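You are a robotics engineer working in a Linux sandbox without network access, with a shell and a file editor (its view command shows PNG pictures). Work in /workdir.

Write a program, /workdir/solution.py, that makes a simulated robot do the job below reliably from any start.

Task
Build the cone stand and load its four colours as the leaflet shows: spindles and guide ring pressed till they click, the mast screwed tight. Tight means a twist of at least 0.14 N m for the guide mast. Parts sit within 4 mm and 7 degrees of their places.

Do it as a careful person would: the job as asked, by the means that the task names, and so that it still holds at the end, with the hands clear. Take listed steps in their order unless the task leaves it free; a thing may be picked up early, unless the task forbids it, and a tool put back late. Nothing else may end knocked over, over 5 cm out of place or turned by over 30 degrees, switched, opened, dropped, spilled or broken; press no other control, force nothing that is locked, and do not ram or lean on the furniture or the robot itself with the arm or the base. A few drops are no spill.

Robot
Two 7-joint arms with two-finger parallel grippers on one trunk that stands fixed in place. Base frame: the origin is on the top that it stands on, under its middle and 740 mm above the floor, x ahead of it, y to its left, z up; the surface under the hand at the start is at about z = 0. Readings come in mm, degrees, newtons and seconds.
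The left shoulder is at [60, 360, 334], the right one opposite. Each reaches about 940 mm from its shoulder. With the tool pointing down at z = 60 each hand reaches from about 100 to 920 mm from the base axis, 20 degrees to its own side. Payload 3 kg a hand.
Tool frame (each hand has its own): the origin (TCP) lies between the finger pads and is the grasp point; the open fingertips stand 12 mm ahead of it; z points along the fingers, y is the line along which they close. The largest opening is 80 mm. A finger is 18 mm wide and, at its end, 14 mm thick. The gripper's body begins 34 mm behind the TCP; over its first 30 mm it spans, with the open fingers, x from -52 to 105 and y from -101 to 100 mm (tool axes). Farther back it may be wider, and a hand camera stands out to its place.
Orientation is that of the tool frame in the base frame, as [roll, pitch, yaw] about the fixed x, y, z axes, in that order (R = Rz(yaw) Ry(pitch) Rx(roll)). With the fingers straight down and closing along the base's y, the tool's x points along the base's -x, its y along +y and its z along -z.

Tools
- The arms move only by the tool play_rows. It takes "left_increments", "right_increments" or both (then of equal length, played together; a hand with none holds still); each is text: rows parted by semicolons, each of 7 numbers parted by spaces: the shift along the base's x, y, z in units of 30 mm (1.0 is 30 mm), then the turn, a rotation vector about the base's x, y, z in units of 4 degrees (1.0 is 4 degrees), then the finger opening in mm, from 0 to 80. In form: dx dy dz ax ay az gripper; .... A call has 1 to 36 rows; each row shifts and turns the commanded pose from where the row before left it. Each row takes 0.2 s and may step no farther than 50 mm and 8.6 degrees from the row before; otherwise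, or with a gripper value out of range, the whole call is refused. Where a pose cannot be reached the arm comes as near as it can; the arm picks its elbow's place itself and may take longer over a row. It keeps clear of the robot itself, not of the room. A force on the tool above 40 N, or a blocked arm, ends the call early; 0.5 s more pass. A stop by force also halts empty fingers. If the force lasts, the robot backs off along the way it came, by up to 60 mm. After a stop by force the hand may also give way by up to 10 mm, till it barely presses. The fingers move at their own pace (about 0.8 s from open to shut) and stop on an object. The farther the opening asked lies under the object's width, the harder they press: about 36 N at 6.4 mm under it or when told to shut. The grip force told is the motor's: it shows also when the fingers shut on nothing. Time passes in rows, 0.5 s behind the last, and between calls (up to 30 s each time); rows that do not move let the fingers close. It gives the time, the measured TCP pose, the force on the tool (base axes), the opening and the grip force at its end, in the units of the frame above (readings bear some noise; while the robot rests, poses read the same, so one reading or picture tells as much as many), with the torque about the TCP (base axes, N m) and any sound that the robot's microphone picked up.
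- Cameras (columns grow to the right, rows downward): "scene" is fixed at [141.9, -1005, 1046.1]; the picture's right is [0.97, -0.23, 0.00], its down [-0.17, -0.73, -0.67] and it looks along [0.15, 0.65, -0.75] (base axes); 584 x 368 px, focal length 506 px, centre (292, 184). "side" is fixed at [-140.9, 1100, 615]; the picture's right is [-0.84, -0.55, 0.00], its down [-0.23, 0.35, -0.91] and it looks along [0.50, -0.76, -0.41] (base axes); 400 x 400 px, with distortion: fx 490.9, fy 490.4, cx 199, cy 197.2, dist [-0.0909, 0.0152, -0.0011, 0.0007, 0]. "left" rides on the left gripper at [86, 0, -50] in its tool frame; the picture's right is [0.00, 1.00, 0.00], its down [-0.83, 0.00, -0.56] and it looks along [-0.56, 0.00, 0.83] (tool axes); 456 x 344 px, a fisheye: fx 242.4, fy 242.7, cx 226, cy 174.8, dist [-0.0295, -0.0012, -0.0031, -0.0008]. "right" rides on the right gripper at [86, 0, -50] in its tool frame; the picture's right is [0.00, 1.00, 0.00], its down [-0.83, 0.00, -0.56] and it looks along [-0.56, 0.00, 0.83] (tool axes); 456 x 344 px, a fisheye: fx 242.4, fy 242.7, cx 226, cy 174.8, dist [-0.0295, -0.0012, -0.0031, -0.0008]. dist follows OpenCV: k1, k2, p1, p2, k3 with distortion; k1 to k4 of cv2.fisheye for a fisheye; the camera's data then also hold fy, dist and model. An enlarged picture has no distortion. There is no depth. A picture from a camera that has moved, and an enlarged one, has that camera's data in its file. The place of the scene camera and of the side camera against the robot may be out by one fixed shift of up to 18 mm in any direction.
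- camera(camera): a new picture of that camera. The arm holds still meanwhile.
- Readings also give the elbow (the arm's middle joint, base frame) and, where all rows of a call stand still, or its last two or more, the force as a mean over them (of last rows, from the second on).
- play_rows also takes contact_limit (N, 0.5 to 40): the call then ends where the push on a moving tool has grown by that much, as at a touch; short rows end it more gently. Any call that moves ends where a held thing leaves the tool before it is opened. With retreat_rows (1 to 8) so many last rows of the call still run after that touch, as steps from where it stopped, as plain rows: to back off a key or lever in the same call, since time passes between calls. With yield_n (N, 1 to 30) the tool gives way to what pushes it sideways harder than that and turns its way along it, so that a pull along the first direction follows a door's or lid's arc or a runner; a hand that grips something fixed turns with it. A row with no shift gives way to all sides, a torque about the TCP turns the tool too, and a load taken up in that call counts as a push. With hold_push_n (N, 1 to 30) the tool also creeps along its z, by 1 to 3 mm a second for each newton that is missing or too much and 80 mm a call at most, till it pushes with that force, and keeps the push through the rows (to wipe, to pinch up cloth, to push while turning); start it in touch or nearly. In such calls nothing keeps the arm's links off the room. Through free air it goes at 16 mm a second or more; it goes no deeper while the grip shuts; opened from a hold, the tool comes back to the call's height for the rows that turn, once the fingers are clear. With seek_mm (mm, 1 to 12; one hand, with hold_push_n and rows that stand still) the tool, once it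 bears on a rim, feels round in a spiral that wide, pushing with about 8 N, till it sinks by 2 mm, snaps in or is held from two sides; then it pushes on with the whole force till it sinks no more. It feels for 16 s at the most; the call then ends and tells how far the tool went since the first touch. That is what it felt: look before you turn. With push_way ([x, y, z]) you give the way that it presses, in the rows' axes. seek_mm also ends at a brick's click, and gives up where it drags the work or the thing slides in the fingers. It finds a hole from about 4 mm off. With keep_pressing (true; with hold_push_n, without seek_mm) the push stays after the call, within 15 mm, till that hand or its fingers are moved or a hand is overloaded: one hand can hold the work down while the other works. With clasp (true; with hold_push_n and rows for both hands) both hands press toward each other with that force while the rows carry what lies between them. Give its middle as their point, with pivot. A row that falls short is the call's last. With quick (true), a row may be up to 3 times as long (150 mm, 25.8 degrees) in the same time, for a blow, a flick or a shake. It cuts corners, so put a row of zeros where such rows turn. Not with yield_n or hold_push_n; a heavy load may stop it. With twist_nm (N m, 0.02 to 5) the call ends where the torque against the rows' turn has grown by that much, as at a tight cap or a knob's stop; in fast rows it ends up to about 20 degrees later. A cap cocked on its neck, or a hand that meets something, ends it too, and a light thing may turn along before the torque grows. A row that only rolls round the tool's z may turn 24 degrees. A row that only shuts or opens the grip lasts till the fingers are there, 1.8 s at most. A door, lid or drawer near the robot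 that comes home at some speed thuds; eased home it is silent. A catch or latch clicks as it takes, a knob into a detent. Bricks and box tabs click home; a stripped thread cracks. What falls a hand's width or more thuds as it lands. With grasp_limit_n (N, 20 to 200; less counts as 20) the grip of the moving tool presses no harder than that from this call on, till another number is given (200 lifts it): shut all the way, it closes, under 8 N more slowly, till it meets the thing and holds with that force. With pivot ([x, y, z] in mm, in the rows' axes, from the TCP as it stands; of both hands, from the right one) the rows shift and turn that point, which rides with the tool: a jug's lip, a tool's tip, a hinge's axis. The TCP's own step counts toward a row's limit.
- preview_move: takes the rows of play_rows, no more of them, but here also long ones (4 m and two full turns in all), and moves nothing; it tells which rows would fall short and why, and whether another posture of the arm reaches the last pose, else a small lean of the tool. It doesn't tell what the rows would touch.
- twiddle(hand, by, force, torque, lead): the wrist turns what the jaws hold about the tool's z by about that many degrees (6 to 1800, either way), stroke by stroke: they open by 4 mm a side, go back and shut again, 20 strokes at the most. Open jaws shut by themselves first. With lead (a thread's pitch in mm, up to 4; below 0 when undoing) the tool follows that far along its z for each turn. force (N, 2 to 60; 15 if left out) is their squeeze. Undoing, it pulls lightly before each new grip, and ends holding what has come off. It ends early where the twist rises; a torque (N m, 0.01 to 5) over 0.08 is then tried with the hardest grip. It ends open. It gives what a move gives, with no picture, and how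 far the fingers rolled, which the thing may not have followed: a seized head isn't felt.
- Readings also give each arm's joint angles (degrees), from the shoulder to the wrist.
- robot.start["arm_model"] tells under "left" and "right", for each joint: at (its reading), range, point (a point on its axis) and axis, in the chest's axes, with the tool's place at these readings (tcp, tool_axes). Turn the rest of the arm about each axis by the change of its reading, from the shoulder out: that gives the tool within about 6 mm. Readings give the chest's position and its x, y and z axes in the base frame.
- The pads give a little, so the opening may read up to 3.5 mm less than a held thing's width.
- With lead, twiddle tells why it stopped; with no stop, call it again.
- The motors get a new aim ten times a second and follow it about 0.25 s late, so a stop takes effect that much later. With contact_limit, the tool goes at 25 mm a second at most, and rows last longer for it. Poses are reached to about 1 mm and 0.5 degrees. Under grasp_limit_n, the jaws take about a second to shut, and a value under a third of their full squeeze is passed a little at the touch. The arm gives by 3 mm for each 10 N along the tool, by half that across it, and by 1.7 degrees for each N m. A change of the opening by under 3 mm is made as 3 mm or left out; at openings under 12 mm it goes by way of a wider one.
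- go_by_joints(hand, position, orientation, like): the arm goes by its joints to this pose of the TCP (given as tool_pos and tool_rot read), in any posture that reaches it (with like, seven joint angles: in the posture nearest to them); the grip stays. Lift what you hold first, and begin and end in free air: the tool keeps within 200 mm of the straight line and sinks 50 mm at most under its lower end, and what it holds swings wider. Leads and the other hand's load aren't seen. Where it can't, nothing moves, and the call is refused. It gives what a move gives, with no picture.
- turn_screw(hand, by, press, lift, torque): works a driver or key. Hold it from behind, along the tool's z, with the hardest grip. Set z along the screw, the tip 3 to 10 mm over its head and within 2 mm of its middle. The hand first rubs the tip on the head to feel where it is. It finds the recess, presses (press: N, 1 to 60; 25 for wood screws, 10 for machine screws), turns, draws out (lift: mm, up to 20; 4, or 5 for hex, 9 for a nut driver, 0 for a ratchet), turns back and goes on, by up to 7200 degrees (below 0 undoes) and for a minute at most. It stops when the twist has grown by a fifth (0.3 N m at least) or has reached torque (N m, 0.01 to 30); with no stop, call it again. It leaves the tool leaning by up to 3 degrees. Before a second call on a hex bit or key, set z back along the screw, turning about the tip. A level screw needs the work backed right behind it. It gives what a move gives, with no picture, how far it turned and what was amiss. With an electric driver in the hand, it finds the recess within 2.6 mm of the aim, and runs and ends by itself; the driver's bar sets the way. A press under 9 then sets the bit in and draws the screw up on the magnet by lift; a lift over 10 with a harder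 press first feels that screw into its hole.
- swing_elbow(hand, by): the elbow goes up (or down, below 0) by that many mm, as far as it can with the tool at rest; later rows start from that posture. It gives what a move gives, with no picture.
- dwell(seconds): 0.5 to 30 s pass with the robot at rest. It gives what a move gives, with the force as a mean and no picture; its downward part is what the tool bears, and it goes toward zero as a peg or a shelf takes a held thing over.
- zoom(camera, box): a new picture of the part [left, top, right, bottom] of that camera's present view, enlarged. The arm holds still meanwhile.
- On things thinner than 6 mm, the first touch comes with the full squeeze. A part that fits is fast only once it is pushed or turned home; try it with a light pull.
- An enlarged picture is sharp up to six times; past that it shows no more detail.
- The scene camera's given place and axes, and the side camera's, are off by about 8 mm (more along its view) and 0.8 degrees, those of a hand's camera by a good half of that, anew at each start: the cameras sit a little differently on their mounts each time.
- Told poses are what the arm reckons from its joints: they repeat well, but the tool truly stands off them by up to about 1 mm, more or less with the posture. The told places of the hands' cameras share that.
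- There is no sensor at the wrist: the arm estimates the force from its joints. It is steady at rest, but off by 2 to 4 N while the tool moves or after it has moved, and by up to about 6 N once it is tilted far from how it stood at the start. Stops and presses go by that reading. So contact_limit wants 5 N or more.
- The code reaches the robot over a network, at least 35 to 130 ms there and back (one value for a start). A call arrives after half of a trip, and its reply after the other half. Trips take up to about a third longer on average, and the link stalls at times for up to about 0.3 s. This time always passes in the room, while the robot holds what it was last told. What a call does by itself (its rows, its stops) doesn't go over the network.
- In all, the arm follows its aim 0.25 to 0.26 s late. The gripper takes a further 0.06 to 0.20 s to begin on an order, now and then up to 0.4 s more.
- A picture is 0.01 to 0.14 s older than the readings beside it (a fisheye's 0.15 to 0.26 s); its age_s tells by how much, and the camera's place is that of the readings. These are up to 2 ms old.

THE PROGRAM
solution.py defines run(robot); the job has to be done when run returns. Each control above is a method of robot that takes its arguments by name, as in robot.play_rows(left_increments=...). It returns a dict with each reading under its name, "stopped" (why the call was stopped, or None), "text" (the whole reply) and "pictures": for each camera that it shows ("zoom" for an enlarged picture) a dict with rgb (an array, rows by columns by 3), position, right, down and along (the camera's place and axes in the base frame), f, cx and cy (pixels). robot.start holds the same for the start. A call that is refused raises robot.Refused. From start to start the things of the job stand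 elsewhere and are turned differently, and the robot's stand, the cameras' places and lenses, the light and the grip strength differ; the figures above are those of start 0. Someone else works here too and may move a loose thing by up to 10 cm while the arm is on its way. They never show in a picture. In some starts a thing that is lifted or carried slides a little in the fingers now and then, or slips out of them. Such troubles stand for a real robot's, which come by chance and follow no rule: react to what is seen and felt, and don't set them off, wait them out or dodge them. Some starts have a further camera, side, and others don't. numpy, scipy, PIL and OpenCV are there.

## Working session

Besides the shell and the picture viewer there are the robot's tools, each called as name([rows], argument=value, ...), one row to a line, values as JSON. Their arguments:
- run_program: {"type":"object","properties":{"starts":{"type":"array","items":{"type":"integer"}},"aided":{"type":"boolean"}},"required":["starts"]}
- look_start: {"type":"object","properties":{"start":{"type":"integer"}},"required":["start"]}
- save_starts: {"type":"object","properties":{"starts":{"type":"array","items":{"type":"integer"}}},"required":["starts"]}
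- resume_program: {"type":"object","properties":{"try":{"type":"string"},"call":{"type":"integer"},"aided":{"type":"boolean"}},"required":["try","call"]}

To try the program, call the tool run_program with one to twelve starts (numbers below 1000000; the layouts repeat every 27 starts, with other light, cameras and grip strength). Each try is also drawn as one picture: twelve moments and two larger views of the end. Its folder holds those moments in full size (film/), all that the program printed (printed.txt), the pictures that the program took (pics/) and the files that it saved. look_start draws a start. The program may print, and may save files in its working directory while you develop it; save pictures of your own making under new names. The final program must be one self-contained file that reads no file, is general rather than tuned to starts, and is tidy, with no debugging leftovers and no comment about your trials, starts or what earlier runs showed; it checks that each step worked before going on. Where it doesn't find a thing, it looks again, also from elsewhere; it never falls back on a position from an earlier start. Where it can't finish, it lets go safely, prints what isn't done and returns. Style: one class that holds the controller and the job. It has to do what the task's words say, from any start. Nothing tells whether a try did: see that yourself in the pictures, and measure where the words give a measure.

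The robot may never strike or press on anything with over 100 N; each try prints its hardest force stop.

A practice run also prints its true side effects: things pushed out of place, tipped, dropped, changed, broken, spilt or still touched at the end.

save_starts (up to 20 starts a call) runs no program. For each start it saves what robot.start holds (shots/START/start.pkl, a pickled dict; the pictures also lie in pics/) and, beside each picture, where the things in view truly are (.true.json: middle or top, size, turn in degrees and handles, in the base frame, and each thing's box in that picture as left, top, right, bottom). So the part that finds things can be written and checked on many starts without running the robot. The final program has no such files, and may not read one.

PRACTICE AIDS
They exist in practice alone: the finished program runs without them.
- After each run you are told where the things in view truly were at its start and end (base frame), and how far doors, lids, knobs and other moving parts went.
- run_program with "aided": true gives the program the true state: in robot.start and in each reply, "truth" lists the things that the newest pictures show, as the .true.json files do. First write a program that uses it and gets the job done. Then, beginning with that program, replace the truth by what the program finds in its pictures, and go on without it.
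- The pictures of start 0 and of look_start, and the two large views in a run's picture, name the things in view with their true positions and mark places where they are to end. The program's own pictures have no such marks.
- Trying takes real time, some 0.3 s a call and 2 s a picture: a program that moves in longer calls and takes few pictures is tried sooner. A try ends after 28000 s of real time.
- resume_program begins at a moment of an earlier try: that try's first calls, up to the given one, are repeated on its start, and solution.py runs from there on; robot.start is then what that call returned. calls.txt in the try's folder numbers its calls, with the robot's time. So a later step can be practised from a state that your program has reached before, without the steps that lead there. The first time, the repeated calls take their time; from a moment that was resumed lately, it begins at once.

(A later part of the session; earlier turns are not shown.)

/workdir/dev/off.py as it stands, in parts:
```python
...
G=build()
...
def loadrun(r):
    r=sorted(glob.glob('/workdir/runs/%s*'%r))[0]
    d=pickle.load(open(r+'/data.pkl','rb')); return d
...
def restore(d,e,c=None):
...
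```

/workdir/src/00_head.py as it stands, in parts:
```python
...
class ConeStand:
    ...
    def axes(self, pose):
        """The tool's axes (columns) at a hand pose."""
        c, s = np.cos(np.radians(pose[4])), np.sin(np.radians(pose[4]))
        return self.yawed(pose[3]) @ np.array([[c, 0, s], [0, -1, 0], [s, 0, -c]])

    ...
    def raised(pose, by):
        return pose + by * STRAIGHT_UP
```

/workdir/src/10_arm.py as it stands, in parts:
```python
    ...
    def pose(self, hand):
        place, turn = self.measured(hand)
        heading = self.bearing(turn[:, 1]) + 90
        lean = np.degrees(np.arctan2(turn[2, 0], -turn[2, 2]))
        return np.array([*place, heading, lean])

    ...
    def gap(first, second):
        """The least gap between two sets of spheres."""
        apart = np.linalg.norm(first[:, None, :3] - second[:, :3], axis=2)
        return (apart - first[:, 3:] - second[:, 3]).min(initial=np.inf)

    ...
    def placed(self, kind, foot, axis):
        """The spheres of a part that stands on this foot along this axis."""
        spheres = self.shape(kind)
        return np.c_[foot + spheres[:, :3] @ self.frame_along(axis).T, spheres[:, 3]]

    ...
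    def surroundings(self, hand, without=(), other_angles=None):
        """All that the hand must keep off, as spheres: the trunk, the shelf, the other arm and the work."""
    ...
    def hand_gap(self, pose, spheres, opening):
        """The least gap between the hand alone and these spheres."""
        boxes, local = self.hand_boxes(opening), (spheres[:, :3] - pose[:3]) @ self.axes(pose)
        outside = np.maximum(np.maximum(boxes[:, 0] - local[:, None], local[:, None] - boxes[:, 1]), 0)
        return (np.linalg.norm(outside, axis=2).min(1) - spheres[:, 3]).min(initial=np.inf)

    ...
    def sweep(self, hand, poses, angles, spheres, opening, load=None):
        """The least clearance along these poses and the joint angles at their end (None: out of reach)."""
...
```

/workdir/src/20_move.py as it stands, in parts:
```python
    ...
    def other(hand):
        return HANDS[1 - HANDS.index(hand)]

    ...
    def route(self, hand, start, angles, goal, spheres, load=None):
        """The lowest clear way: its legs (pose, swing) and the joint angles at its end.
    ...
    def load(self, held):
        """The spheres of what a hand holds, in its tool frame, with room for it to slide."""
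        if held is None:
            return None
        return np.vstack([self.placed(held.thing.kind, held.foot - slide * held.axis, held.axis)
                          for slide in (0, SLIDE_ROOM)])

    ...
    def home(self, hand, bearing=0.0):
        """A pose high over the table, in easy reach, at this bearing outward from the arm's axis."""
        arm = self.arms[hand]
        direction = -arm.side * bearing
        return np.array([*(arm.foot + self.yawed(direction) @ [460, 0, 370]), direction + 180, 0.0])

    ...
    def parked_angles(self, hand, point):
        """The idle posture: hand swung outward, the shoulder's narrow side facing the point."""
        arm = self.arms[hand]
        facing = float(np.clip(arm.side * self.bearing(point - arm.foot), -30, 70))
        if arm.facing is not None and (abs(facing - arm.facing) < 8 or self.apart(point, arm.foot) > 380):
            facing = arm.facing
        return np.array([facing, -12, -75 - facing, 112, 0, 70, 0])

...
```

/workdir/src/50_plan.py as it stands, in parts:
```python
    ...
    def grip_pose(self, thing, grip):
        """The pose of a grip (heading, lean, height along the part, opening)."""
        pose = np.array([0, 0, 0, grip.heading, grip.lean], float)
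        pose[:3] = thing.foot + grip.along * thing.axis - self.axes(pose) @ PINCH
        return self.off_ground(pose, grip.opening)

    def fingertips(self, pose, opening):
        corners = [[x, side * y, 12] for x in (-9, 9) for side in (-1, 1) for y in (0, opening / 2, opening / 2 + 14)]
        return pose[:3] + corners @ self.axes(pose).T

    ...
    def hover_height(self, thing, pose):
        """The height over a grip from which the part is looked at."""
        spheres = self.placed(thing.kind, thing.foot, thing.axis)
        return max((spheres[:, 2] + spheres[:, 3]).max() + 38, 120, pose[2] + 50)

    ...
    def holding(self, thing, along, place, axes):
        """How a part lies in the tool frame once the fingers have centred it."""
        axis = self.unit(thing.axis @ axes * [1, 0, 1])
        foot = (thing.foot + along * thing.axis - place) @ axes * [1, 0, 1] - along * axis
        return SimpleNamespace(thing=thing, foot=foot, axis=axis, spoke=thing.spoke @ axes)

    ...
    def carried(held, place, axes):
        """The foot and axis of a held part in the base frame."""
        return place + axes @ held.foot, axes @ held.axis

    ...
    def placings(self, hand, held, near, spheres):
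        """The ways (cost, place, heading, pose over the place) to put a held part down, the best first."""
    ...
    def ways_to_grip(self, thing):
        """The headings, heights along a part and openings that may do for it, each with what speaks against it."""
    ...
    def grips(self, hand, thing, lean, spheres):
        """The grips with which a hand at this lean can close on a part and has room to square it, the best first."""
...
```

```bash
cd /workdir; cat src/40_find.py
```

```text
    # ------------------------------------------------------------------ the plate, the block and the leaflet

    def empty_holes(self, name):
        taken = [thing.place.point for thing in self.things if thing.place is not None and thing.place.slab == name]
        return [hole for hole in SLABS[name]["holes"] if hole not in taken]

    def slot(self, kind, hole):
        """The place of a pin in a hole of the block."""
        return self.new_place("block", hole, SLABS["block"]["top"], PIN_IN_BLOCK[kind])

    def put(self, thing, place):
        """Notes that a part rests in this place."""
        thing.place, thing.foot, thing.axis = place, self.at(place, place.home), UP

    def move_slab(self, name, slab):
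        """Notes where a slab lies, and with it the parts on it."""
        self.slabs[name] = slab
        for thing in self.things:
            if thing.place is not None and thing.place.slab == name:
                thing.foot = self.at(thing.place, thing.foot[2])

    def measure_slab(self, view, name):
        """Refines a slab's place from its top edges, its holes and the pins that stand in it."""
        slab = self.slabs[name]
        groups = [self.shown(view, self.slab_edges(name, slab))]
        for thing in self.things:
            if thing.kind in PIN_IN_BLOCK and thing.place is not None and thing.place.slab == name:
                edges = self.part_edges(thing.kind, thing.foot, UP, view.eye)
                groups.append(self.shown(view, edges[edges[:, 2] >= SLABS[name]["top"]], [thing]))
        shift, turn, score = self.match([(view, np.vstack(groups))], self.on(slab, (0, 0), 0),
                                        self.level_freedoms(7, 2.5))
        if score > GOOD_FIT:
            self.move_slab(name, slab + [*shift[:2], self.bearing(turn[:, 0])])

    def face_plate(self, view, slab):
        """The plate turned so that its yellow label is at its front, or None if that is not clear."""
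        label, top = [(-87, y) for y in range(-32, 33, 4)], SLABS["plate"]["top"]
        turned = [np.array([*slab[:2], self.wrap(slab[2] + turn)]) for turn in (0, 90, 180, 270)]
        yellow = [self.tint_at(view, "yellow", np.array([self.on(one, point, top) for point in label]))
                  for one in turned]
        return turned[int(np.argmax(yellow))] if max(yellow) > 0.15 and sorted(yellow)[2] < max(yellow) / 2 else None

    def find_slab(self, views, name):
        """Looks for the plate or the block: all over the table, or round where it was."""
        shape, before, best = SLABS[name], self.slabs[name], (GOOD_FIT, None)
        tint, period, reach = ("teal", 90, (25, 12)) if name == "plate" else ("brown", 180, (18, 6))
        for view in views:
            for spot in self.spots([view], tint, [shape["top"]], shape["half"], range(0, period, 6), 2):
                slab, score = self.fit_slab(view, name, spot[:3], *reach)
                if before is not None:
                    slab[2] = before[2] + self.wrap(slab[2] - before[2], period)
                elif name == "plate":
                    slab = self.face_plate(view, slab)
                plausible = slab is not None and (before is None or self.apart(slab, before) < MOVED_AT_MOST)
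                if plausible and score > best[0]:
                    best = (score, slab)
        if best[1] is not None:
            self.move_slab(name, best[1])
        return best[1] is not None

    def sort_pins(self, views):
        """Tells which hole of the block holds the mast; the spindles stand in the others."""
        mast, *spindles = [thing for thing in self.things if thing.kind in PIN_IN_BLOCK]

        def score(hole):
            self.put(mast, self.slot("mast", hole))
            return sum(self.fit_part([view], mast, mast.foot, UP, self.level_freedoms(8), seen_above=110)[2]
                       for view in views)

        first = max(SLABS["block"]["holes"], key=score)
        holes = sorted(SLABS["block"]["holes"], key=lambda hole: self.apart(hole, first))
        for pin, hole in zip([mast, *spindles], holes):
            self.put(pin, self.slot(pin.kind, hole))

    def fit_panel(self, view, sheet, shift, turn):
        """The leaflet's place from the dark square of its view from above."""
        corners = PANEL_MIDDLE + PANEL_HALF * np.array([[1, 1], [-1, 1], [-1, -1], [1, -1], [1, 1]])
        points = [self.on_sheet(sheet, *corner) for corner in corners]
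        edges = np.vstack([self.line(start, end, 20) for start, end in zip(points, points[1:])])
        pivot, seen = self.on_sheet(sheet, *PANEL_MIDDLE), self.in_sight(view, edges[:, :3])
        moved, turned, score = self.match([(view, edges[seen])], pivot, self.level_freedoms(shift, turn))
        origin = pivot + moved + turned @ (self.on_sheet(sheet, 0, 0) - pivot)
        return np.array([*origin[:2], sheet[2] + self.bearing(turned[:, 0])]), score * min(1.0, seen.mean() / 0.7)

    def read_panel(self, view, sheet):
        """The colour at each corner of the plate as the panel shows it, or None if it is not clear."""
        ring = np.vstack([self.circle(np.zeros(3), radius, 16)[:, :2] for radius in (6.5, 8, 9.5)])
        shares = np.array([[self.tint_at(view, colour, np.array([
            self.on_sheet(sheet, *point) for point in PANEL_MIDDLE + PANEL_SCALE * np.array([-y, x]) + ring]))
            for colour in COLOURS] for x, y in CORNERS])
        order = shares.argmax(1)
        clear = len(set(order)) == len(COLOURS) and np.all(shares.max(1) > 0.04 + 2 * np.sort(shares, axis=1)[:, -2])
        front = np.array([self.on_sheet(sheet, *(PANEL_MIDDLE + [x, 3.5 - PANEL_HALF])) for x in range(-14, 15, 2)])
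        return [COLOURS[index] for index in order] if clear and self.tint_at(view, "yellow", front) > 0.1 else None

    def read_leaflet(self, view):
        """Finds the leaflet in a view that the hand still has, and reads the cones' places off it."""
        middle, plate, guesses = self.on_sheet(np.zeros(3), *PANEL_MIDDLE), self.slabs["plate"], []
        for spot in self.spots([view], "teal", [middle[2]], (PANEL_HALF, PANEL_HALF), range(-40, 41, 10), 12):
            if plate is None or self.apart(spot, plate) > 130:
                origin = spot[:2] - (self.yawed(spot[2]) @ middle)[:2]
                guesses.append(self.fit_panel(view, np.array([*origin, spot[2]]), 16, 25))
        for sheet, score in sorted(guesses, key=lambda guess: -guess[1])[:2]:
            if score > GOOD_FIT:
                close = self.look(view.hand, self.on_sheet(sheet, *PANEL_MIDDLE), 75)
                sheet, score = self.fit_panel(close, sheet, 6, 8)
                colours = self.read_panel(close, sheet) if score > GOOD_FIT else None
                if colours:
                    self.slabs["sheet"], self.colour_plan = sheet, colours
                    return

    # ------------------------------------------------------------------ finding the parts

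    def coloured(self, view, thing, foot, axis):
        """How well a part in this place would show its colour, from 0 to 1."""
        frame = self.frame_along(axis)
        toward = self.unit(((view.eye - foot) @ frame) * [1, 1, 0])
        skin = np.vstack([self.circle(height * UP, radius, 16)[:, :3] for radius, height in PARTS[thing.kind]["skin"]])
        near_side = self.unit(skin * [1, 1, 0]) @ toward > 0.3
        return self.tint_at(view, thing.tint, foot + skin[near_side] @ frame.T)

    def recognise(self, views, thing, foot, axis, freedoms):
        """Fits a part near a guess; the score counts only if the colour is right as well."""
        foot, axis, score = self.fit_part(views, thing, foot, axis, freedoms, self.middle(thing.kind, foot, axis))
        return foot, axis, score * min(1.0, np.mean([self.coloured(view, thing, foot, axis) for view in views]) / 0.15)

    def candidates(self, views, thing, heights, count):
        """The points at these heights, clear of the robot, where the views may show a part."""
        patch, bases = PARTS[thing.kind]["patch"], [np.zeros(3)] + [arm.foot for arm in self.arms.values()]
        if thing.kind == "pad":
            spots = self.rim_spots(views, heights, count)
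        else:
            yaws = (0,) if np.isscalar(patch) else range(0, 180, 15)
            spots = self.spots(views, thing.tint, heights, patch, yaws, count)
        return [spot[[0, 1, 3]] for spot in spots if min(self.apart(spot, base) for base in bases) > 100]

    def sightings(self, views, thing):
        """The places (score, foot) where all these views show a part like this one standing on the table."""
        part, found = PARTS[thing.kind], []
        height = np.mean(part["skin"], axis=0)[1]
        for spot in self.candidates(views, thing, [height], 6 if thing.kind == "pad" else 3):
            foot, _, score = self.recognise(views, thing, np.array([*spot[:2], 0]), UP,
                                            self.level_freedoms(25 if thing.kind == "cone" else 12))
            slant = min(self.apart(foot, view.eye) / view.eye[2] for view in views)
            if (score > part["sure"] and slant < (1.1 if thing.kind == "pad" else 1.5)
                    and not self.ground(self.circle(foot, 18, 8)[:, :3])):
                found.append((score - 0.1 * slant, foot))
        return found

    def find_standing(self, groups, things):
        """Looks in groups of views for these parts standing on the table; those that are not seen keep their places."""
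        seen, missing = {}, list(things)
        for thing in sorted(things, key=lambda thing: thing.kind == "pad"):
            if thing.name not in seen:
                seen[thing.name] = [sighting for views in groups for sighting in self.sightings(views, thing)]
            taken = [other.foot for other in self.things if other.foot is not None and not self.among(other, missing)]
            for _, foot in sorted(seen[thing.name], key=lambda sighting: -sighting[0]):
                if (all(self.apart(foot, place) > 40 for place in taken)
                        and (thing.foot is None or self.apart(foot, thing.foot) < MOVED_AT_MOST)):
                    thing.foot, thing.axis = foot, UP
                    missing = [other for other in missing if other is not thing]
                    break
        return not missing

    def lowest(self, kind, foot, axis):
        """The least height of a part over the table or a slab; a pin's tip does not count, as it may be in a hole."""
        circles = PARTS[kind]["outline"] + [(HOOP_RADIUS, HOOP_HEIGHT)] * (kind == "ring")
        downhill = self.unit(axis[2] * axis - UP)
        points = np.array([foot + height * axis + radius * downhill for radius, height in circles
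                           if radius > HOLE_RADIUS])
        return (points[:, 2] - self.slab_tops(points)).min()

    def attitudes(self, views, thing, point):
        """The ways (foot, axis, score) in which a part may rest if its colour shows near this point, the best first."""
        part, ways = PARTS[thing.kind], []
        height = np.mean(part["skin"], axis=0)[1]
        shifts = np.array(list(itertools.product((-10, -5, 0, 5, 10), (-10, -5, 0, 5, 10), (-14, -7, 0, 7, 14))), float)
        for tilt in np.radians(part["tilts"]):
            for bearing in np.linspace(0, 360, int(np.sin(tilt) * (14 + height / 2.2)) + 1, endpoint=False):
                axis = self.yawed(bearing) @ [np.sin(tilt), 0, np.cos(tilt)]
                feet = point - height * axis + shifts
                feet = feet[feet[:, 2] + self.lowest(thing.kind, np.zeros(3), axis) > -5]
                scores = np.zeros(len(feet))
                for view in views if len(feet) else ():
                    edges = self.part_edges(thing.kind, np.zeros(3), axis, view.eye - feet.mean(0))[::2]
                    blur = 1.5 * view.lens["f"] / np.linalg.norm(point - view.eye)
                    scores += self.edge_strength(view, feet[:, None] + edges[:, :3], edges[:, 3:], blur).mean(1)
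                    scores += 0.2 * self.coloured(view, thing, feet[scores.argmax()], axis)
                ways += [(feet[scores.argmax()], axis, scores.max())] if len(feet) else []
        return sorted(ways, key=lambda way: -way[2])

    def tips(self, axis, turn):
        """The freedoms of a part to tip any way."""
        return np.c_[np.zeros((2, 3)), turn * self.frame_along(axis).T[:2]].tolist()

    def fit_freely(self, views, thing, guesses):
        """Recognises a part, free to shift and to tip, from each of these guesses; the best fit comes first."""
        fits = []
        for foot, axis, *_ in guesses:
            for shift, turn in ((6, 10), (2, 4)):
                foot, axis, score = self.recognise(views, thing, foot, axis,
                                                   self.level_freedoms(shift, lift=shift) + self.tips(axis, turn))
            fits.append((foot, axis, score))
        return sorted(fits, key=lambda fit: -fit[2])

    def rests(self, kind, foot, axis):
        """Whether a part could lie so: on something, and not in it."""
        propped = self.gap(self.placed(kind, foot, axis), self.part_spheres()) < 6
        return -4 < self.lowest(kind, foot, axis) < (np.inf if propped else 15)

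    def find_fallen(self, hand, thing, point):
        """Looks from two sides for a part that lies in any attitude near a point, then more closely to measure it."""
        part = PARTS[thing.kind]
        views = self.look_round(hand, point, max(part["frame"], np.mean(part["skin"], axis=0)[1]) + 28)
        if len(views) < 2:
            return False
        in_place = [(self.at(place, place.home + 2), UP) for place in self.free_places(thing)
                    if self.apart(point, self.at(place, 0)) < 30]
        fits = self.fit_freely(views, thing, self.attitudes(views, thing, point)[:6] + in_place)
        if not fits or fits[0][2] < part["sure"]:
            return False
        closer = self.look_round(hand, self.middle(thing.kind, *fits[0][:2]), part["frame"] + 5)
        for foot, axis, score in self.fit_freely(closer, thing, fits[:4] + in_place) if len(closer) == 2 else fits:
            if score > part["sure"] + 0.05 and self.rests(thing.kind, foot, axis):
                stands = self.tilt(axis) < 6 and abs(foot[2] - self.ground(foot[None])) < 3
                thing.foot, thing.axis = foot, UP if stands else axis
                self.settle(thing)
                return True
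        return False

    def free_places(self, thing):
        """The free seats of parts like this one and, for a pin, the empty holes of the block."""
        seats = [other.goal for other in self.things if other.name == thing.name and other.place is not other.goal]
        return seats + [self.slot(thing.kind, hole) for hole in self.empty_holes("block") if thing.kind in PIN_IN_BLOCK]

    def settle(self, thing):
        """Notes it if a part that was found stands in such a free place; like parts may trade their seats."""
        for place in self.free_places(thing):
            if (self.tilt(thing.axis) < 15 and thing.foot[2] < place.entry - 1
                    and self.apart(thing.foot, self.at(place, 0)) < 6):
                for other in self.things:
                    if other.goal is place:
                        other.goal, thing.goal = thing.goal, place
                self.put(thing, place)

    def look_round(self, hand, point, radius=None):
        """Views down on a point from two sides, as far as the hand can get there; with a radius, enlarged."""
        arm, views = self.arms[hand], []
        outward, spheres = self.bearing(point - arm.foot), self.surroundings(hand)
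        arm.opening = 80.0
        for aside in (-75, 75):
            for height, lean in itertools.product((200, 250, 300, 350), (25, 10, 0, 38)):
                place = point + self.yawed(outward) @ [4 * lean - 60, aside, 0]
                pose = np.array([*place[:2], height + 30 * (radius is None), outward + 180, lean])
                if self.sweep(hand, [pose], None, spheres, arm.opening)[0] > 20:
                    with contextlib.suppress(self.Trouble):
                        self.travel(hand, pose)
                        views.append(self.look(hand, None if radius is None else point, radius))
                    break
        return views

    def search(self, thing):
        """Looks for a part whose place is not known: first round where it was lost, then over the whole table."""
        first = [] if thing.lost_at is None else [thing.lost_at[:2]] * 2
        stations = sorted(SEARCH_STATIONS, key=lambda station: self.apart(station, (first or SEARCH_STATIONS)[0]))
        inspected = []
        for number, station in enumerate(first + stations):
            point = np.array([*station, 0.0])
            hand = min(HANDS, key=lambda hand: abs(self.apart(point, self.arms[hand].foot) - 430)
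                       + (self.arms[hand].facing is not None) * (-120 if number == 1 else 120))
            self.park(self.other(hand), point)
            views = self.look_round(hand, point)
            if views and thing.kind not in PIN_IN_BLOCK and self.find_standing([views], [thing]):
                return
            for view in views:
                self.blot_known(view, thing.tint)
            for spot in self.candidates(views, thing, FALLEN_HEIGHTS, 8)[:3] if len(views) == 2 else ():
                if not any(used == hand and np.linalg.norm(spot - old) < 15 for used, old in inspected):
                    inspected.append((hand, spot))
                    if self.find_fallen(hand, thing, spot):
                        return
        raise self.Stuck("the %s was not found" % thing.name)

    def forget(self, thing, point):
        thing.foot, thing.place, thing.lost_at = None, None, point

    def refresh(self, view):
        """Checks that what lies round the hand is where it was, and finds it anew if not."""
        here = view.tool[0]
        for name in SLABS:
            slab = self.slabs[name]
            if self.apart(slab, here) < 190:
                seen, score = self.fit_slab(view, name, slab, 14, 6)
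                if score < GOOD_FIT:
                    self.find_slab([view], name)
                elif self.apart(seen, slab) > 5 or abs(seen[2] - slab[2]) > 2:
                    self.move_slab(name, seen)
                if self.apart(self.slabs[name], here) < 125:
                    self.measure_slab(view, name)
        self.find_standing([[view]], [
            thing for thing in self.things
            if thing.foot is not None and thing.place is None and thing.kind not in PIN_IN_BLOCK
            and self.tilt(thing.axis) == 0 and self.apart(thing.foot, here) < (170 if thing.kind == "pad" else 260)
            and self.recognise([view], thing, thing.foot, UP, self.level_freedoms(10))[2] < PARTS[thing.kind]["sure"]])

    # ------------------------------------------------------------------ survey and calibration

    def take_stock(self, views):
        """Takes in whatever of the job is not yet known."""
        if self.slabs["plate"] is None:
            self.find_slab(views, "plate")
        if self.slabs["block"] is None and self.find_slab(views, "block"):
            self.sort_pins(views)
        for view in views:
            if self.colour_plan is None:
                self.read_leaflet(view)
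        self.find_standing([[view] for view in views],
                           [thing for thing in self.things if thing.foot is None and thing.kind not in PIN_IN_BLOCK])

    def survey(self):
        """Looks over the table with both hands, and from further places while anything is missing."""
        for hand in HANDS:
            x, y = self.pose(hand)[:2]
            self.leg(hand, np.array([min(x, 440), y, 360, 180, 0]))
        for x, aside, z, lean in SURVEY_STATIONS:
            for hand in HANDS:
                self.leg(hand, np.array([x, -aside * self.arms[hand].side, z, 180, lean], float), swing=True)
            self.overviews += [self.look(hand) for hand in HANDS]
            self.take_stock(self.overviews[-2:])
            missing = [name for name, slab in self.slabs.items() if slab is None]
            if not missing and all(thing.foot is not None for thing in self.things):
                return
        if missing:
            raise self.Trouble("the %s was not found" % " or the ".join(missing))

    def review(self):
        """Goes over the survey's views again, now that the cameras are calibrated."""
        for view in self.overviews:
            view.eye, view.axes = self.camera_place(view, self.arms[view.hand].camera_error)
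        for thing in self.things:
            self.forget(thing, thing.foot)
        self.find_slab(self.overviews, "block")
        self.sort_pins(self.overviews)
        self.take_stock(self.overviews)

    def sight_holes(self, hand, roll, lean):
        """A view of the plate with the wrist so turned, and the pixels of the holes that show in it."""
        arm, top = self.arms[hand], SLABS["plate"]["top"]
        middle, spheres = self.on(self.slabs["plate"], (0, 0), top), self.surroundings(hand)
        heading = self.bearing(middle - arm.foot) + 180 - arm.side * roll
        for height in (130, 160, 190, 220, 250):
            pose = np.array([*middle[:2], height, heading, lean])
            if self.sweep(hand, [pose], None, spheres, arm.opening)[0] > 25:
                break
        else:
            return None, []
        self.travel(hand, pose)
        view = self.look(hand, middle, 105)
        return view, self.hole_pixels(view)

    def hole_pixels(self, view):
        """The plate's holes that show clearly, each with its pixel. The camera may be nearer or farther than told."""
        plate, top = self.slabs["plate"], SLABS["plate"]["top"]
        middle, edges = self.on(plate, (0, 0), top), self.shown(view, self.slab_edges("plate", plate))
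        along_view = [*(26 * self.unit(middle - view.eye)), 0, 0, 0]
        shift, turn, _ = self.match([(view, edges)], middle, [*self.level_freedoms(22, 4), along_view])
        fits = [(hole, *self.fit_hole(view, middle + shift + turn @ (self.on(plate, hole, top) - middle), 6))
                for hole in SLABS["plate"]["holes"]]
        return [(hole, self.project(view, point)) for hole, point, score in fits if score > 0.8]

    def calibrate(self, hand):
        """Finds how the hand's camera truly sits, from the plate's holes seen with the wrist turned several ways.

        The unknowns are the camera's error, the plate's place and, for each view, how far the arm is off.
        """
        def misses(values):
            rows = [0.04 * values[:3], 0.4 * values[3:6], 0.25 * values[9:]]
            for (view, holes), offset in zip(sighted, values[9:].reshape(-1, 3)):
                view.eye, view.axes = self.camera_place(view, values[:6])
                for hole, pixel in holes:
                    point = self.on(values[6:9], hole, SLABS["plate"]["top"]) + offset
                    rows.append((self.project(view, point) - pixel) * np.linalg.norm(point - view.eye) / view.lens["f"])
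            return np.concatenate(rows)

        self.park(self.other(hand), self.on(self.slabs["plate"], (0, 0), 0))
        sighted = [self.sight_holes(hand, roll, lean) for roll, lean in CALIBRATION_TURNS]
        sighted = [(view, holes) for view, holes in sighted if holes]
        if sum(len(holes) for _, holes in sighted) >= 14:
            guess = np.r_[np.zeros(6), self.slabs["plate"], np.zeros(3 * len(sighted))]
            fit = least_squares(misses, guess, loss="soft_l1", f_scale=0.4)
            if np.percentile(np.abs(fit.fun), 85) < 0.8 and np.abs(fit.x[9:]).max() < 5:
                self.arms[hand].camera_error = fit.x[:6]
                return self.move_slab("plate", fit.x[6:9])
        self.travel(hand, np.array([*self.slabs["plate"][:2], 300, self.pose(hand)[3], 20]))
        self.find_slab([self.look(hand)], "plate")
        raise self.Trouble("the %s camera could not be calibrated" % hand)
```

```bash
cd /workdir/dev; cat > t36.py <<'E'
from off import *
d=loadrun(sys.argv[1]); n=int(sys.argv[2]); kind=sys.argv[3]
foot=np.array(eval(sys.argv[4]),float); ax=np.array(eval(sys.argv[5]),float); ax/=np.linalg.norm(ax)
e=[e for e in d['views'] if e['n']<=n][-1]
c,v=restore(d,e)
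for a in c.arms.values(): a.opening=80.
th=[t for t in c.things if t.kind==kind and t.foot is None][0]
th.foot,th.axis=foot,ax
print(c.slabs)
for t in c.things: print(t.name,t.foot,t.place and t.place.slab)
for h in G['HANDS']:
    sc=c.surroundings(h,[th],c.parked_angles(c.other(h),th.foot))
    own=c.placed(th.kind,th.foot,th.axis); near=sc[np.linalg.norm(sc[:,:3]-th.foot,axis=1)<330]
    for ln in (0,12,22,32,42,-12,-22):
        gs=c.grips(h,th,ln,sc)
        print(h,ln,len(gs),[(round(g.heading),g.along,round(g.cost)) for g in gs[:4]])
        for gg in gs[:2]:
            p=next(c.placings(h,gg.held,th.foot,sc),None)
            print('     ',p and (round(p[0]),p[1].slab,p[1].tilt,p[3]),p and [c.route(h,gg.over,gg.angles,goal,sc,load)[0] is not None for goal,load in ((c.home(h),None),(p[3],c.load(gg.held)))])
        if not gs and h=='left':
            out=[]
            for heading,along,opening,dis in c.ways_to_grip(th):
                if dis%10>1 and dis%10!=5: continue
                g=SimpleNamespace(hand=h,heading=heading,lean=ln,along=along,opening=min(opening,80)); pose=c.grip_pose(th,g)
                out.append('%d/%d/%d: z%.0f own%.0f near%.0f'%(heading,along,opening,(th.foot+along*th.axis)[2]-c.fingertips(pose,0)[:,2].min(),c.hand_gap(pose,own,g.opening),c.hand_gap(pose,near,g.opening)))
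            if ln in(0,22): print('   ',' | '.join(out[:14]))
E
python3 t36.py 032_start5 127 mast "[411.8,114.1,9.7]" "[.86,.51,.01]"
```

```text
{'table': array([0., 0., 0.]), 'plate': array([311.07,  37.67,  -2.72]), 'block': array([394.7 , 211.8 ,  -0.92]), 'sheet': array([484.79, -46.69,  -4.15])}
guide mast [411.8 114.1   9.7] None
spindle [444.69 211.    10.  ] block
spindle [394.7 211.8  10. ] block
spindle [344.71 212.61  10.  ] block
spindle [294.71 213.41  10.  ] block
felt pad [231.28 305.09   0.  ] None
felt pad [283.89 406.99   0.  ] None
felt pad [496.86 300.53   0.  ] None
felt pad [499.17 397.17   0.  ] None
red cone [ 399.69 -155.92    0.  ] None
yellow cone [ 201.17 -241.29    0.  ] None
green cone [ 355.6  -251.38    0.  ] None
blue cone [ 215.18 -112.86    0.  ] None
guide ring [ 327.55 -436.26    0.  ] None
right 0 0 []
right 12 0 []
right 22 0 []
right 32 0 []
right 42 0 []
right -12 0 []
right -22 0 []
left 0 0 []
    30/148/46: z-11 own12 near-14 | 30/148/33: z-11 own6 near-14 | 30/118/46: z-11 own18 near-14 | 30/118/19: z-11 own9 near-14 | 30/85/46: z-12 own20 near-14 | 30/85/19: z-12 own9 near-14 | 210/148/46: z-11 own12 near-14 | 210/148/33: z-11 own6 near-14 | 210/118/46: z-11 own18 near-14 | 210/118/19: z-11 own9 near-14 | 210/85/46: z-12 own20 near-14 | 210/85/19: z-12 own9 near-14
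left 12 0 []
left 22 0 []
    30/148/46: z-11 own12 near-14 | 30/148/33: z-11 own6 near-14 | 30/118/46: z-11 own19 near-14 | 30/118/19: z-11 own9 near-14 | 30/85/46: z-12 own20 near-11 | 30/85/19: z-12 own9 near-11 | 210/148/46: z-11 own12 near-11 | 210/148/33: z-11 own6 near-11 | 210/118/46: z-11 own20 near-14 | 210/118/19: z-11 own9 near-14 | 210/85/46: z-12 own20 near-14 | 210/85/19: z-12 own9 near-14
left 32 0 []
left 42 0 []
left -12 0 []
left -22 0 []
```

```bash
cd /workdir/dev; python3 t36.py 032_start6 583 spindle "[399.3,51.8,23.1]" "[.7,-.71,-.03]"; ls ../runs/032_start5 ../runs/032_start5/film
```

```text
{'table': array([0., 0., 0.]), 'plate': array([363.55,  29.76,  -5.92]), 'block': array([322.01, 196.15, 176.53]), 'sheet': array([491.44, -47.31,   0.09])}
guide mast [363.55  29.76   4.  ] plate
spindle [418.44  74.33   5.  ] plate
spindle [399.3  51.8  23.1] None
spindle [272.1  199.17  10.  ] block
spindle [222.2 202.2  10. ] block
felt pad [290.92 396.31   0.  ] None
felt pad [453.62 302.46   0.  ] None
felt pad [488.48 394.6    0.  ] None
felt pad [255.48 298.93   0.  ] None
red cone [ 434.45 -174.36    0.  ] None
yellow cone [ 176.62 -245.76    0.  ] None
green cone [ 292.73 -253.22    0.  ] None
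blue cone [156.21 -63.95   0.  ] None
guide ring [ 228.43 -408.49    0.  ] None
right 0 0 []
right 12 0 []
right 22 0 []
right 32 0 []
right 42 0 []
right -12 0 []
right -22 0 []
left 0 0 []
    -45/56/36: z4 own10 near-11 | -45/56/23: z4 own4 near-11 | -45/66/36: z4 own10 near-13 | -45/66/23: z4 own4 near-13 | -45/42/36: z5 own10 near-4 | -45/42/23: z5 own4 near-4 | -45/24/36: z5 own10 near-4 | -45/24/23: z5 own4 near-4 | 134/56/36: z4 own10 near-11 | 134/56/23: z4 own4 near-11 | 134/66/36: z4 own10 near-13 | 134/66/23: z4 own4 near-13 | 134/42/36: z5 own10 near-2 | 134/42/23: z5 own4 near-2
left 12 0 []
left 22 0 []
    -45/56/36: z4 own10 near-14 | -45/56/23: z4 own4 near-14 | -45/66/36: z4 own10 near-14 | -45/66/23: z4 own4 near-14 | -45/42/36: z5 own10 near-14 | -45/42/23: z5 own4 near-14 | -45/24/36: z5 own10 near-14 | -45/24/23: z5 own4 near-14 | 134/56/36: z4 own10 near-14 | 134/56/23: z4 own4 near-14 | 134/66/36: z4 own10 near-14 | 134/66/23: z4 own4 near-14 | 134/42/36: z5 own10 near-13 | 134/42/23: z5 own4 near-13
left 32 0 []
left 42 0 []
left -12 0 []
left -22 0 []
../runs/032_start5:
all.txt
calls.txt
data.pkl
film
film.png
log.txt
pics
printed.txt
solution.py

../runs/032_start5/film:
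00_0s.png
01_27s.png
02_49s.png
03_91s.png
04_122s.png
05_156s.png
06_197s.png
07_245s.png
08_307s.png
09_432s.png
10_537s.png
11_651s.png
```

```bash
cd /workdir/dev; cat > t37.py <<'E'
from off import *
d=loadrun(sys.argv[1]); n=int(sys.argv[2]); kind=sys.argv[3]
foot=np.array(eval(sys.argv[4]),float); ax=np.array(eval(sys.argv[5]),float); ax/=np.linalg.norm(ax)
e=[e for e in d['views'] if e['n']<=n][-1]
c,v=restore(d,e)
for a in c.arms.values(): a.opening=80.
th=[t for t in c.things if t.kind==kind and t.foot is None][0]
th.foot,th.axis=foot,ax
for h in G['HANDS']:
    sc=c.surroundings(h,[th],c.parked_angles(c.other(h),th.foot))
    own=c.placed(th.kind,th.foot,th.axis); near=sc[np.linalg.norm(sc[:,:3]-th.foot,axis=1)<330]
    res=[]
    for ln in (0,12,22,32,42,-12,-22):
        for heading,along,opening,dis in c.ways_to_grip(th):
            g=SimpleNamespace(hand=h,heading=heading,lean=ln,along=along,opening=min(opening,80)); pose=c.grip_pose(th,g)
            z=(th.foot+along*th.axis)[2]-c.fingertips(pose,0)[:,2].min()
            hg=c.hand_gap(pose,near,g.opening)
            if z<2 or hg<-3: continue
            held=c.holding(th,along,pose[:3],c.axes(pose))
            turned=c.placed(th.kind,*c.carried(held,pose[:3],c.axes(pose)))
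            over=c.raised(pose,c.hover_height(th,pose)-pose[2])
            sw=[c.sweep(h,[pose+s*(over-pose)],None,sc,g.opening)[0] for s in (0,.4,1)]
            res.append((hg,'%s ln%d %d/%d/%d: z%.0f near%.0f turned%.0f/%.0f sweep %s'%(h,ln,heading,along,opening,z,hg,c.gap(turned,near),c.gap(own,near),np.round(sw))))
    for r in sorted(res)[::-1][:14]: print(r[1])
E
python3 t37.py 032_start6 583 spindle "[399.3,51.8,23.1]" "[.7,-.71,-.03]"; python3 t37.py 032_start5 127 mast "[411.8,114.1,9.7]" "[.86,.51,.01]"
```

```text
right ln12 149/42/36: z5 near2 turned-1/-1 sweep [ 2. -5.  6.]
right ln12 149/42/23: z5 near2 turned-1/-1 sweep [ 2. -5.  6.]
right ln0 149/42/36: z5 near2 turned-1/-1 sweep [-12.  -2.   2.]
right ln0 149/42/23: z5 near2 turned-1/-1 sweep [-12.  -2.   2.]
right ln-12 149/56/36: z4 near2 turned-1/-1 sweep [-13.  -9.  -5.]
right ln-12 149/56/23: z4 near2 turned-1/-1 sweep [-13.  -9.  -5.]
right ln22 149/24/23: z5 near1 turned-1/-1 sweep [ 1. -1. 17.]
right ln12 179/66/46: z4 near0 turned-1/-1 sweep [ 0. -7.  8.]
right ln22 149/24/36: z5 near-0 turned-1/-1 sweep [-0. -1. 17.]
right ln32 149/24/36: z5 near-1 turned-1/-1 sweep [-1. -1. 23.]
right ln32 149/24/23: z5 near-1 turned-1/-1 sweep [-1. -1. 24.]
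right ln0 179/66/46: z4 near-1 turned-1/-1 sweep [-1. -7. -4.]
right ln0 149/56/36: z4 near-1 turned-1/-1 sweep [-1. -9. -5.]
right ln0 149/56/23: z4 near-1 turned-1/-1 sweep [-1. -9. -5.]
left ln12 149/42/36: z5 near2 turned-1/-1 sweep [ 2. -5.  6.]
left ln12 149/42/23: z5 near2 turned-1/-1 sweep [ 2. -5.  6.]
left ln0 149/42/36: z5 near2 turned-1/-1 sweep [-21.  -5.   2.]
left ln0 149/42/23: z5 near2 turned-1/-1 sweep [-21.  -5.   2.]
left ln-12 149/56/36: z4 near2 turned-1/-1 sweep [-23. -14.  -5.]
left ln-12 149/56/23: z4 near2 turned-1/-1 sweep [-23. -14.  -5.]
left ln22 149/24/23: z5 near1 turned-1/-1 sweep [ 1. -1. 17.]
left ln12 179/66/46: z4 near0 turned-1/-1 sweep [ 0. -7.  8.]
left ln22 149/24/36: z5 near-0 turned-1/-1 sweep [-0. -1. 17.]
left ln32 149/24/36: z5 near-1 turned-1/-1 sweep [-1. -1. 23.]
left ln32 149/24/23: z5 near-1 turned-1/-1 sweep [-1. -1. 24.]
left ln0 179/66/46: z4 near-1 turned-1/-1 sweep [-9. -7. -4.]
left ln0 149/56/36: z4 near-1 turned-1/-1 sweep [-14.  -9.  -5.]
left ln0 149/56/23: z4 near-1 turned-1/-1 sweep [-14.  -9.  -5.]
right ln42 180/148/46: z9 near4 turned-14/-9 sweep [-inf -inf -inf]
right ln32 180/148/46: z9 near-3 turned-14/-9 sweep [-inf -inf -inf]
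left ln42 180/148/46: z9 near4 turned-14/-9 sweep [-18. -23. -30.]
left ln32 180/148/46: z9 near-3 turned-14/-9 sweep [-26. -30. -29.]
```

```bash
cd /workdir; cat src/*.py > solution.py; python3 -c "import solution"; grep -c "" solution.py; grep -l "slipped out" runs/029*/printed.txt runs/030*/printed.txt runs/031*/printed.txt runs/027*/printed.txt | wc -l; grep -h "Trying again" runs/029*/printed.txt runs/030*/printed.txt runs/031*/printed.txt | sed -e 's/right\|left/H/' | sort | uniq -c | sort -rn
```

```text
1934
21
     12 Trying again: the felt pad slipped out of the H hand
      4 Trying again: the H hand met something on its way down to the felt pad
      3 Trying again: the spindle's tip or its hole is not clear
      3 Trying again: the spindle's tip is not clear
      3 Trying again: the spindle slipped out of the H hand
      2 Trying again: the red cone slipped out of the H hand
      2 Trying again: the guide mast slipped out of the H hand
      2 Trying again: the fingers missed the guide mast
      2 Trying again: the H hand met something on its way down to the guide mast
      1 Trying again: the yellow cone slipped out of the H hand
      1 Trying again: the spindle touched down early
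      1 Trying again: the spindle is not on its seat
      1 Trying again: the spindle did not find its hole
      1 Trying again: the guide ring slipped out of the H hand
      1 Trying again: the green cone slipped out of the H hand
      1 Trying again: the felt pad is not where it was
```

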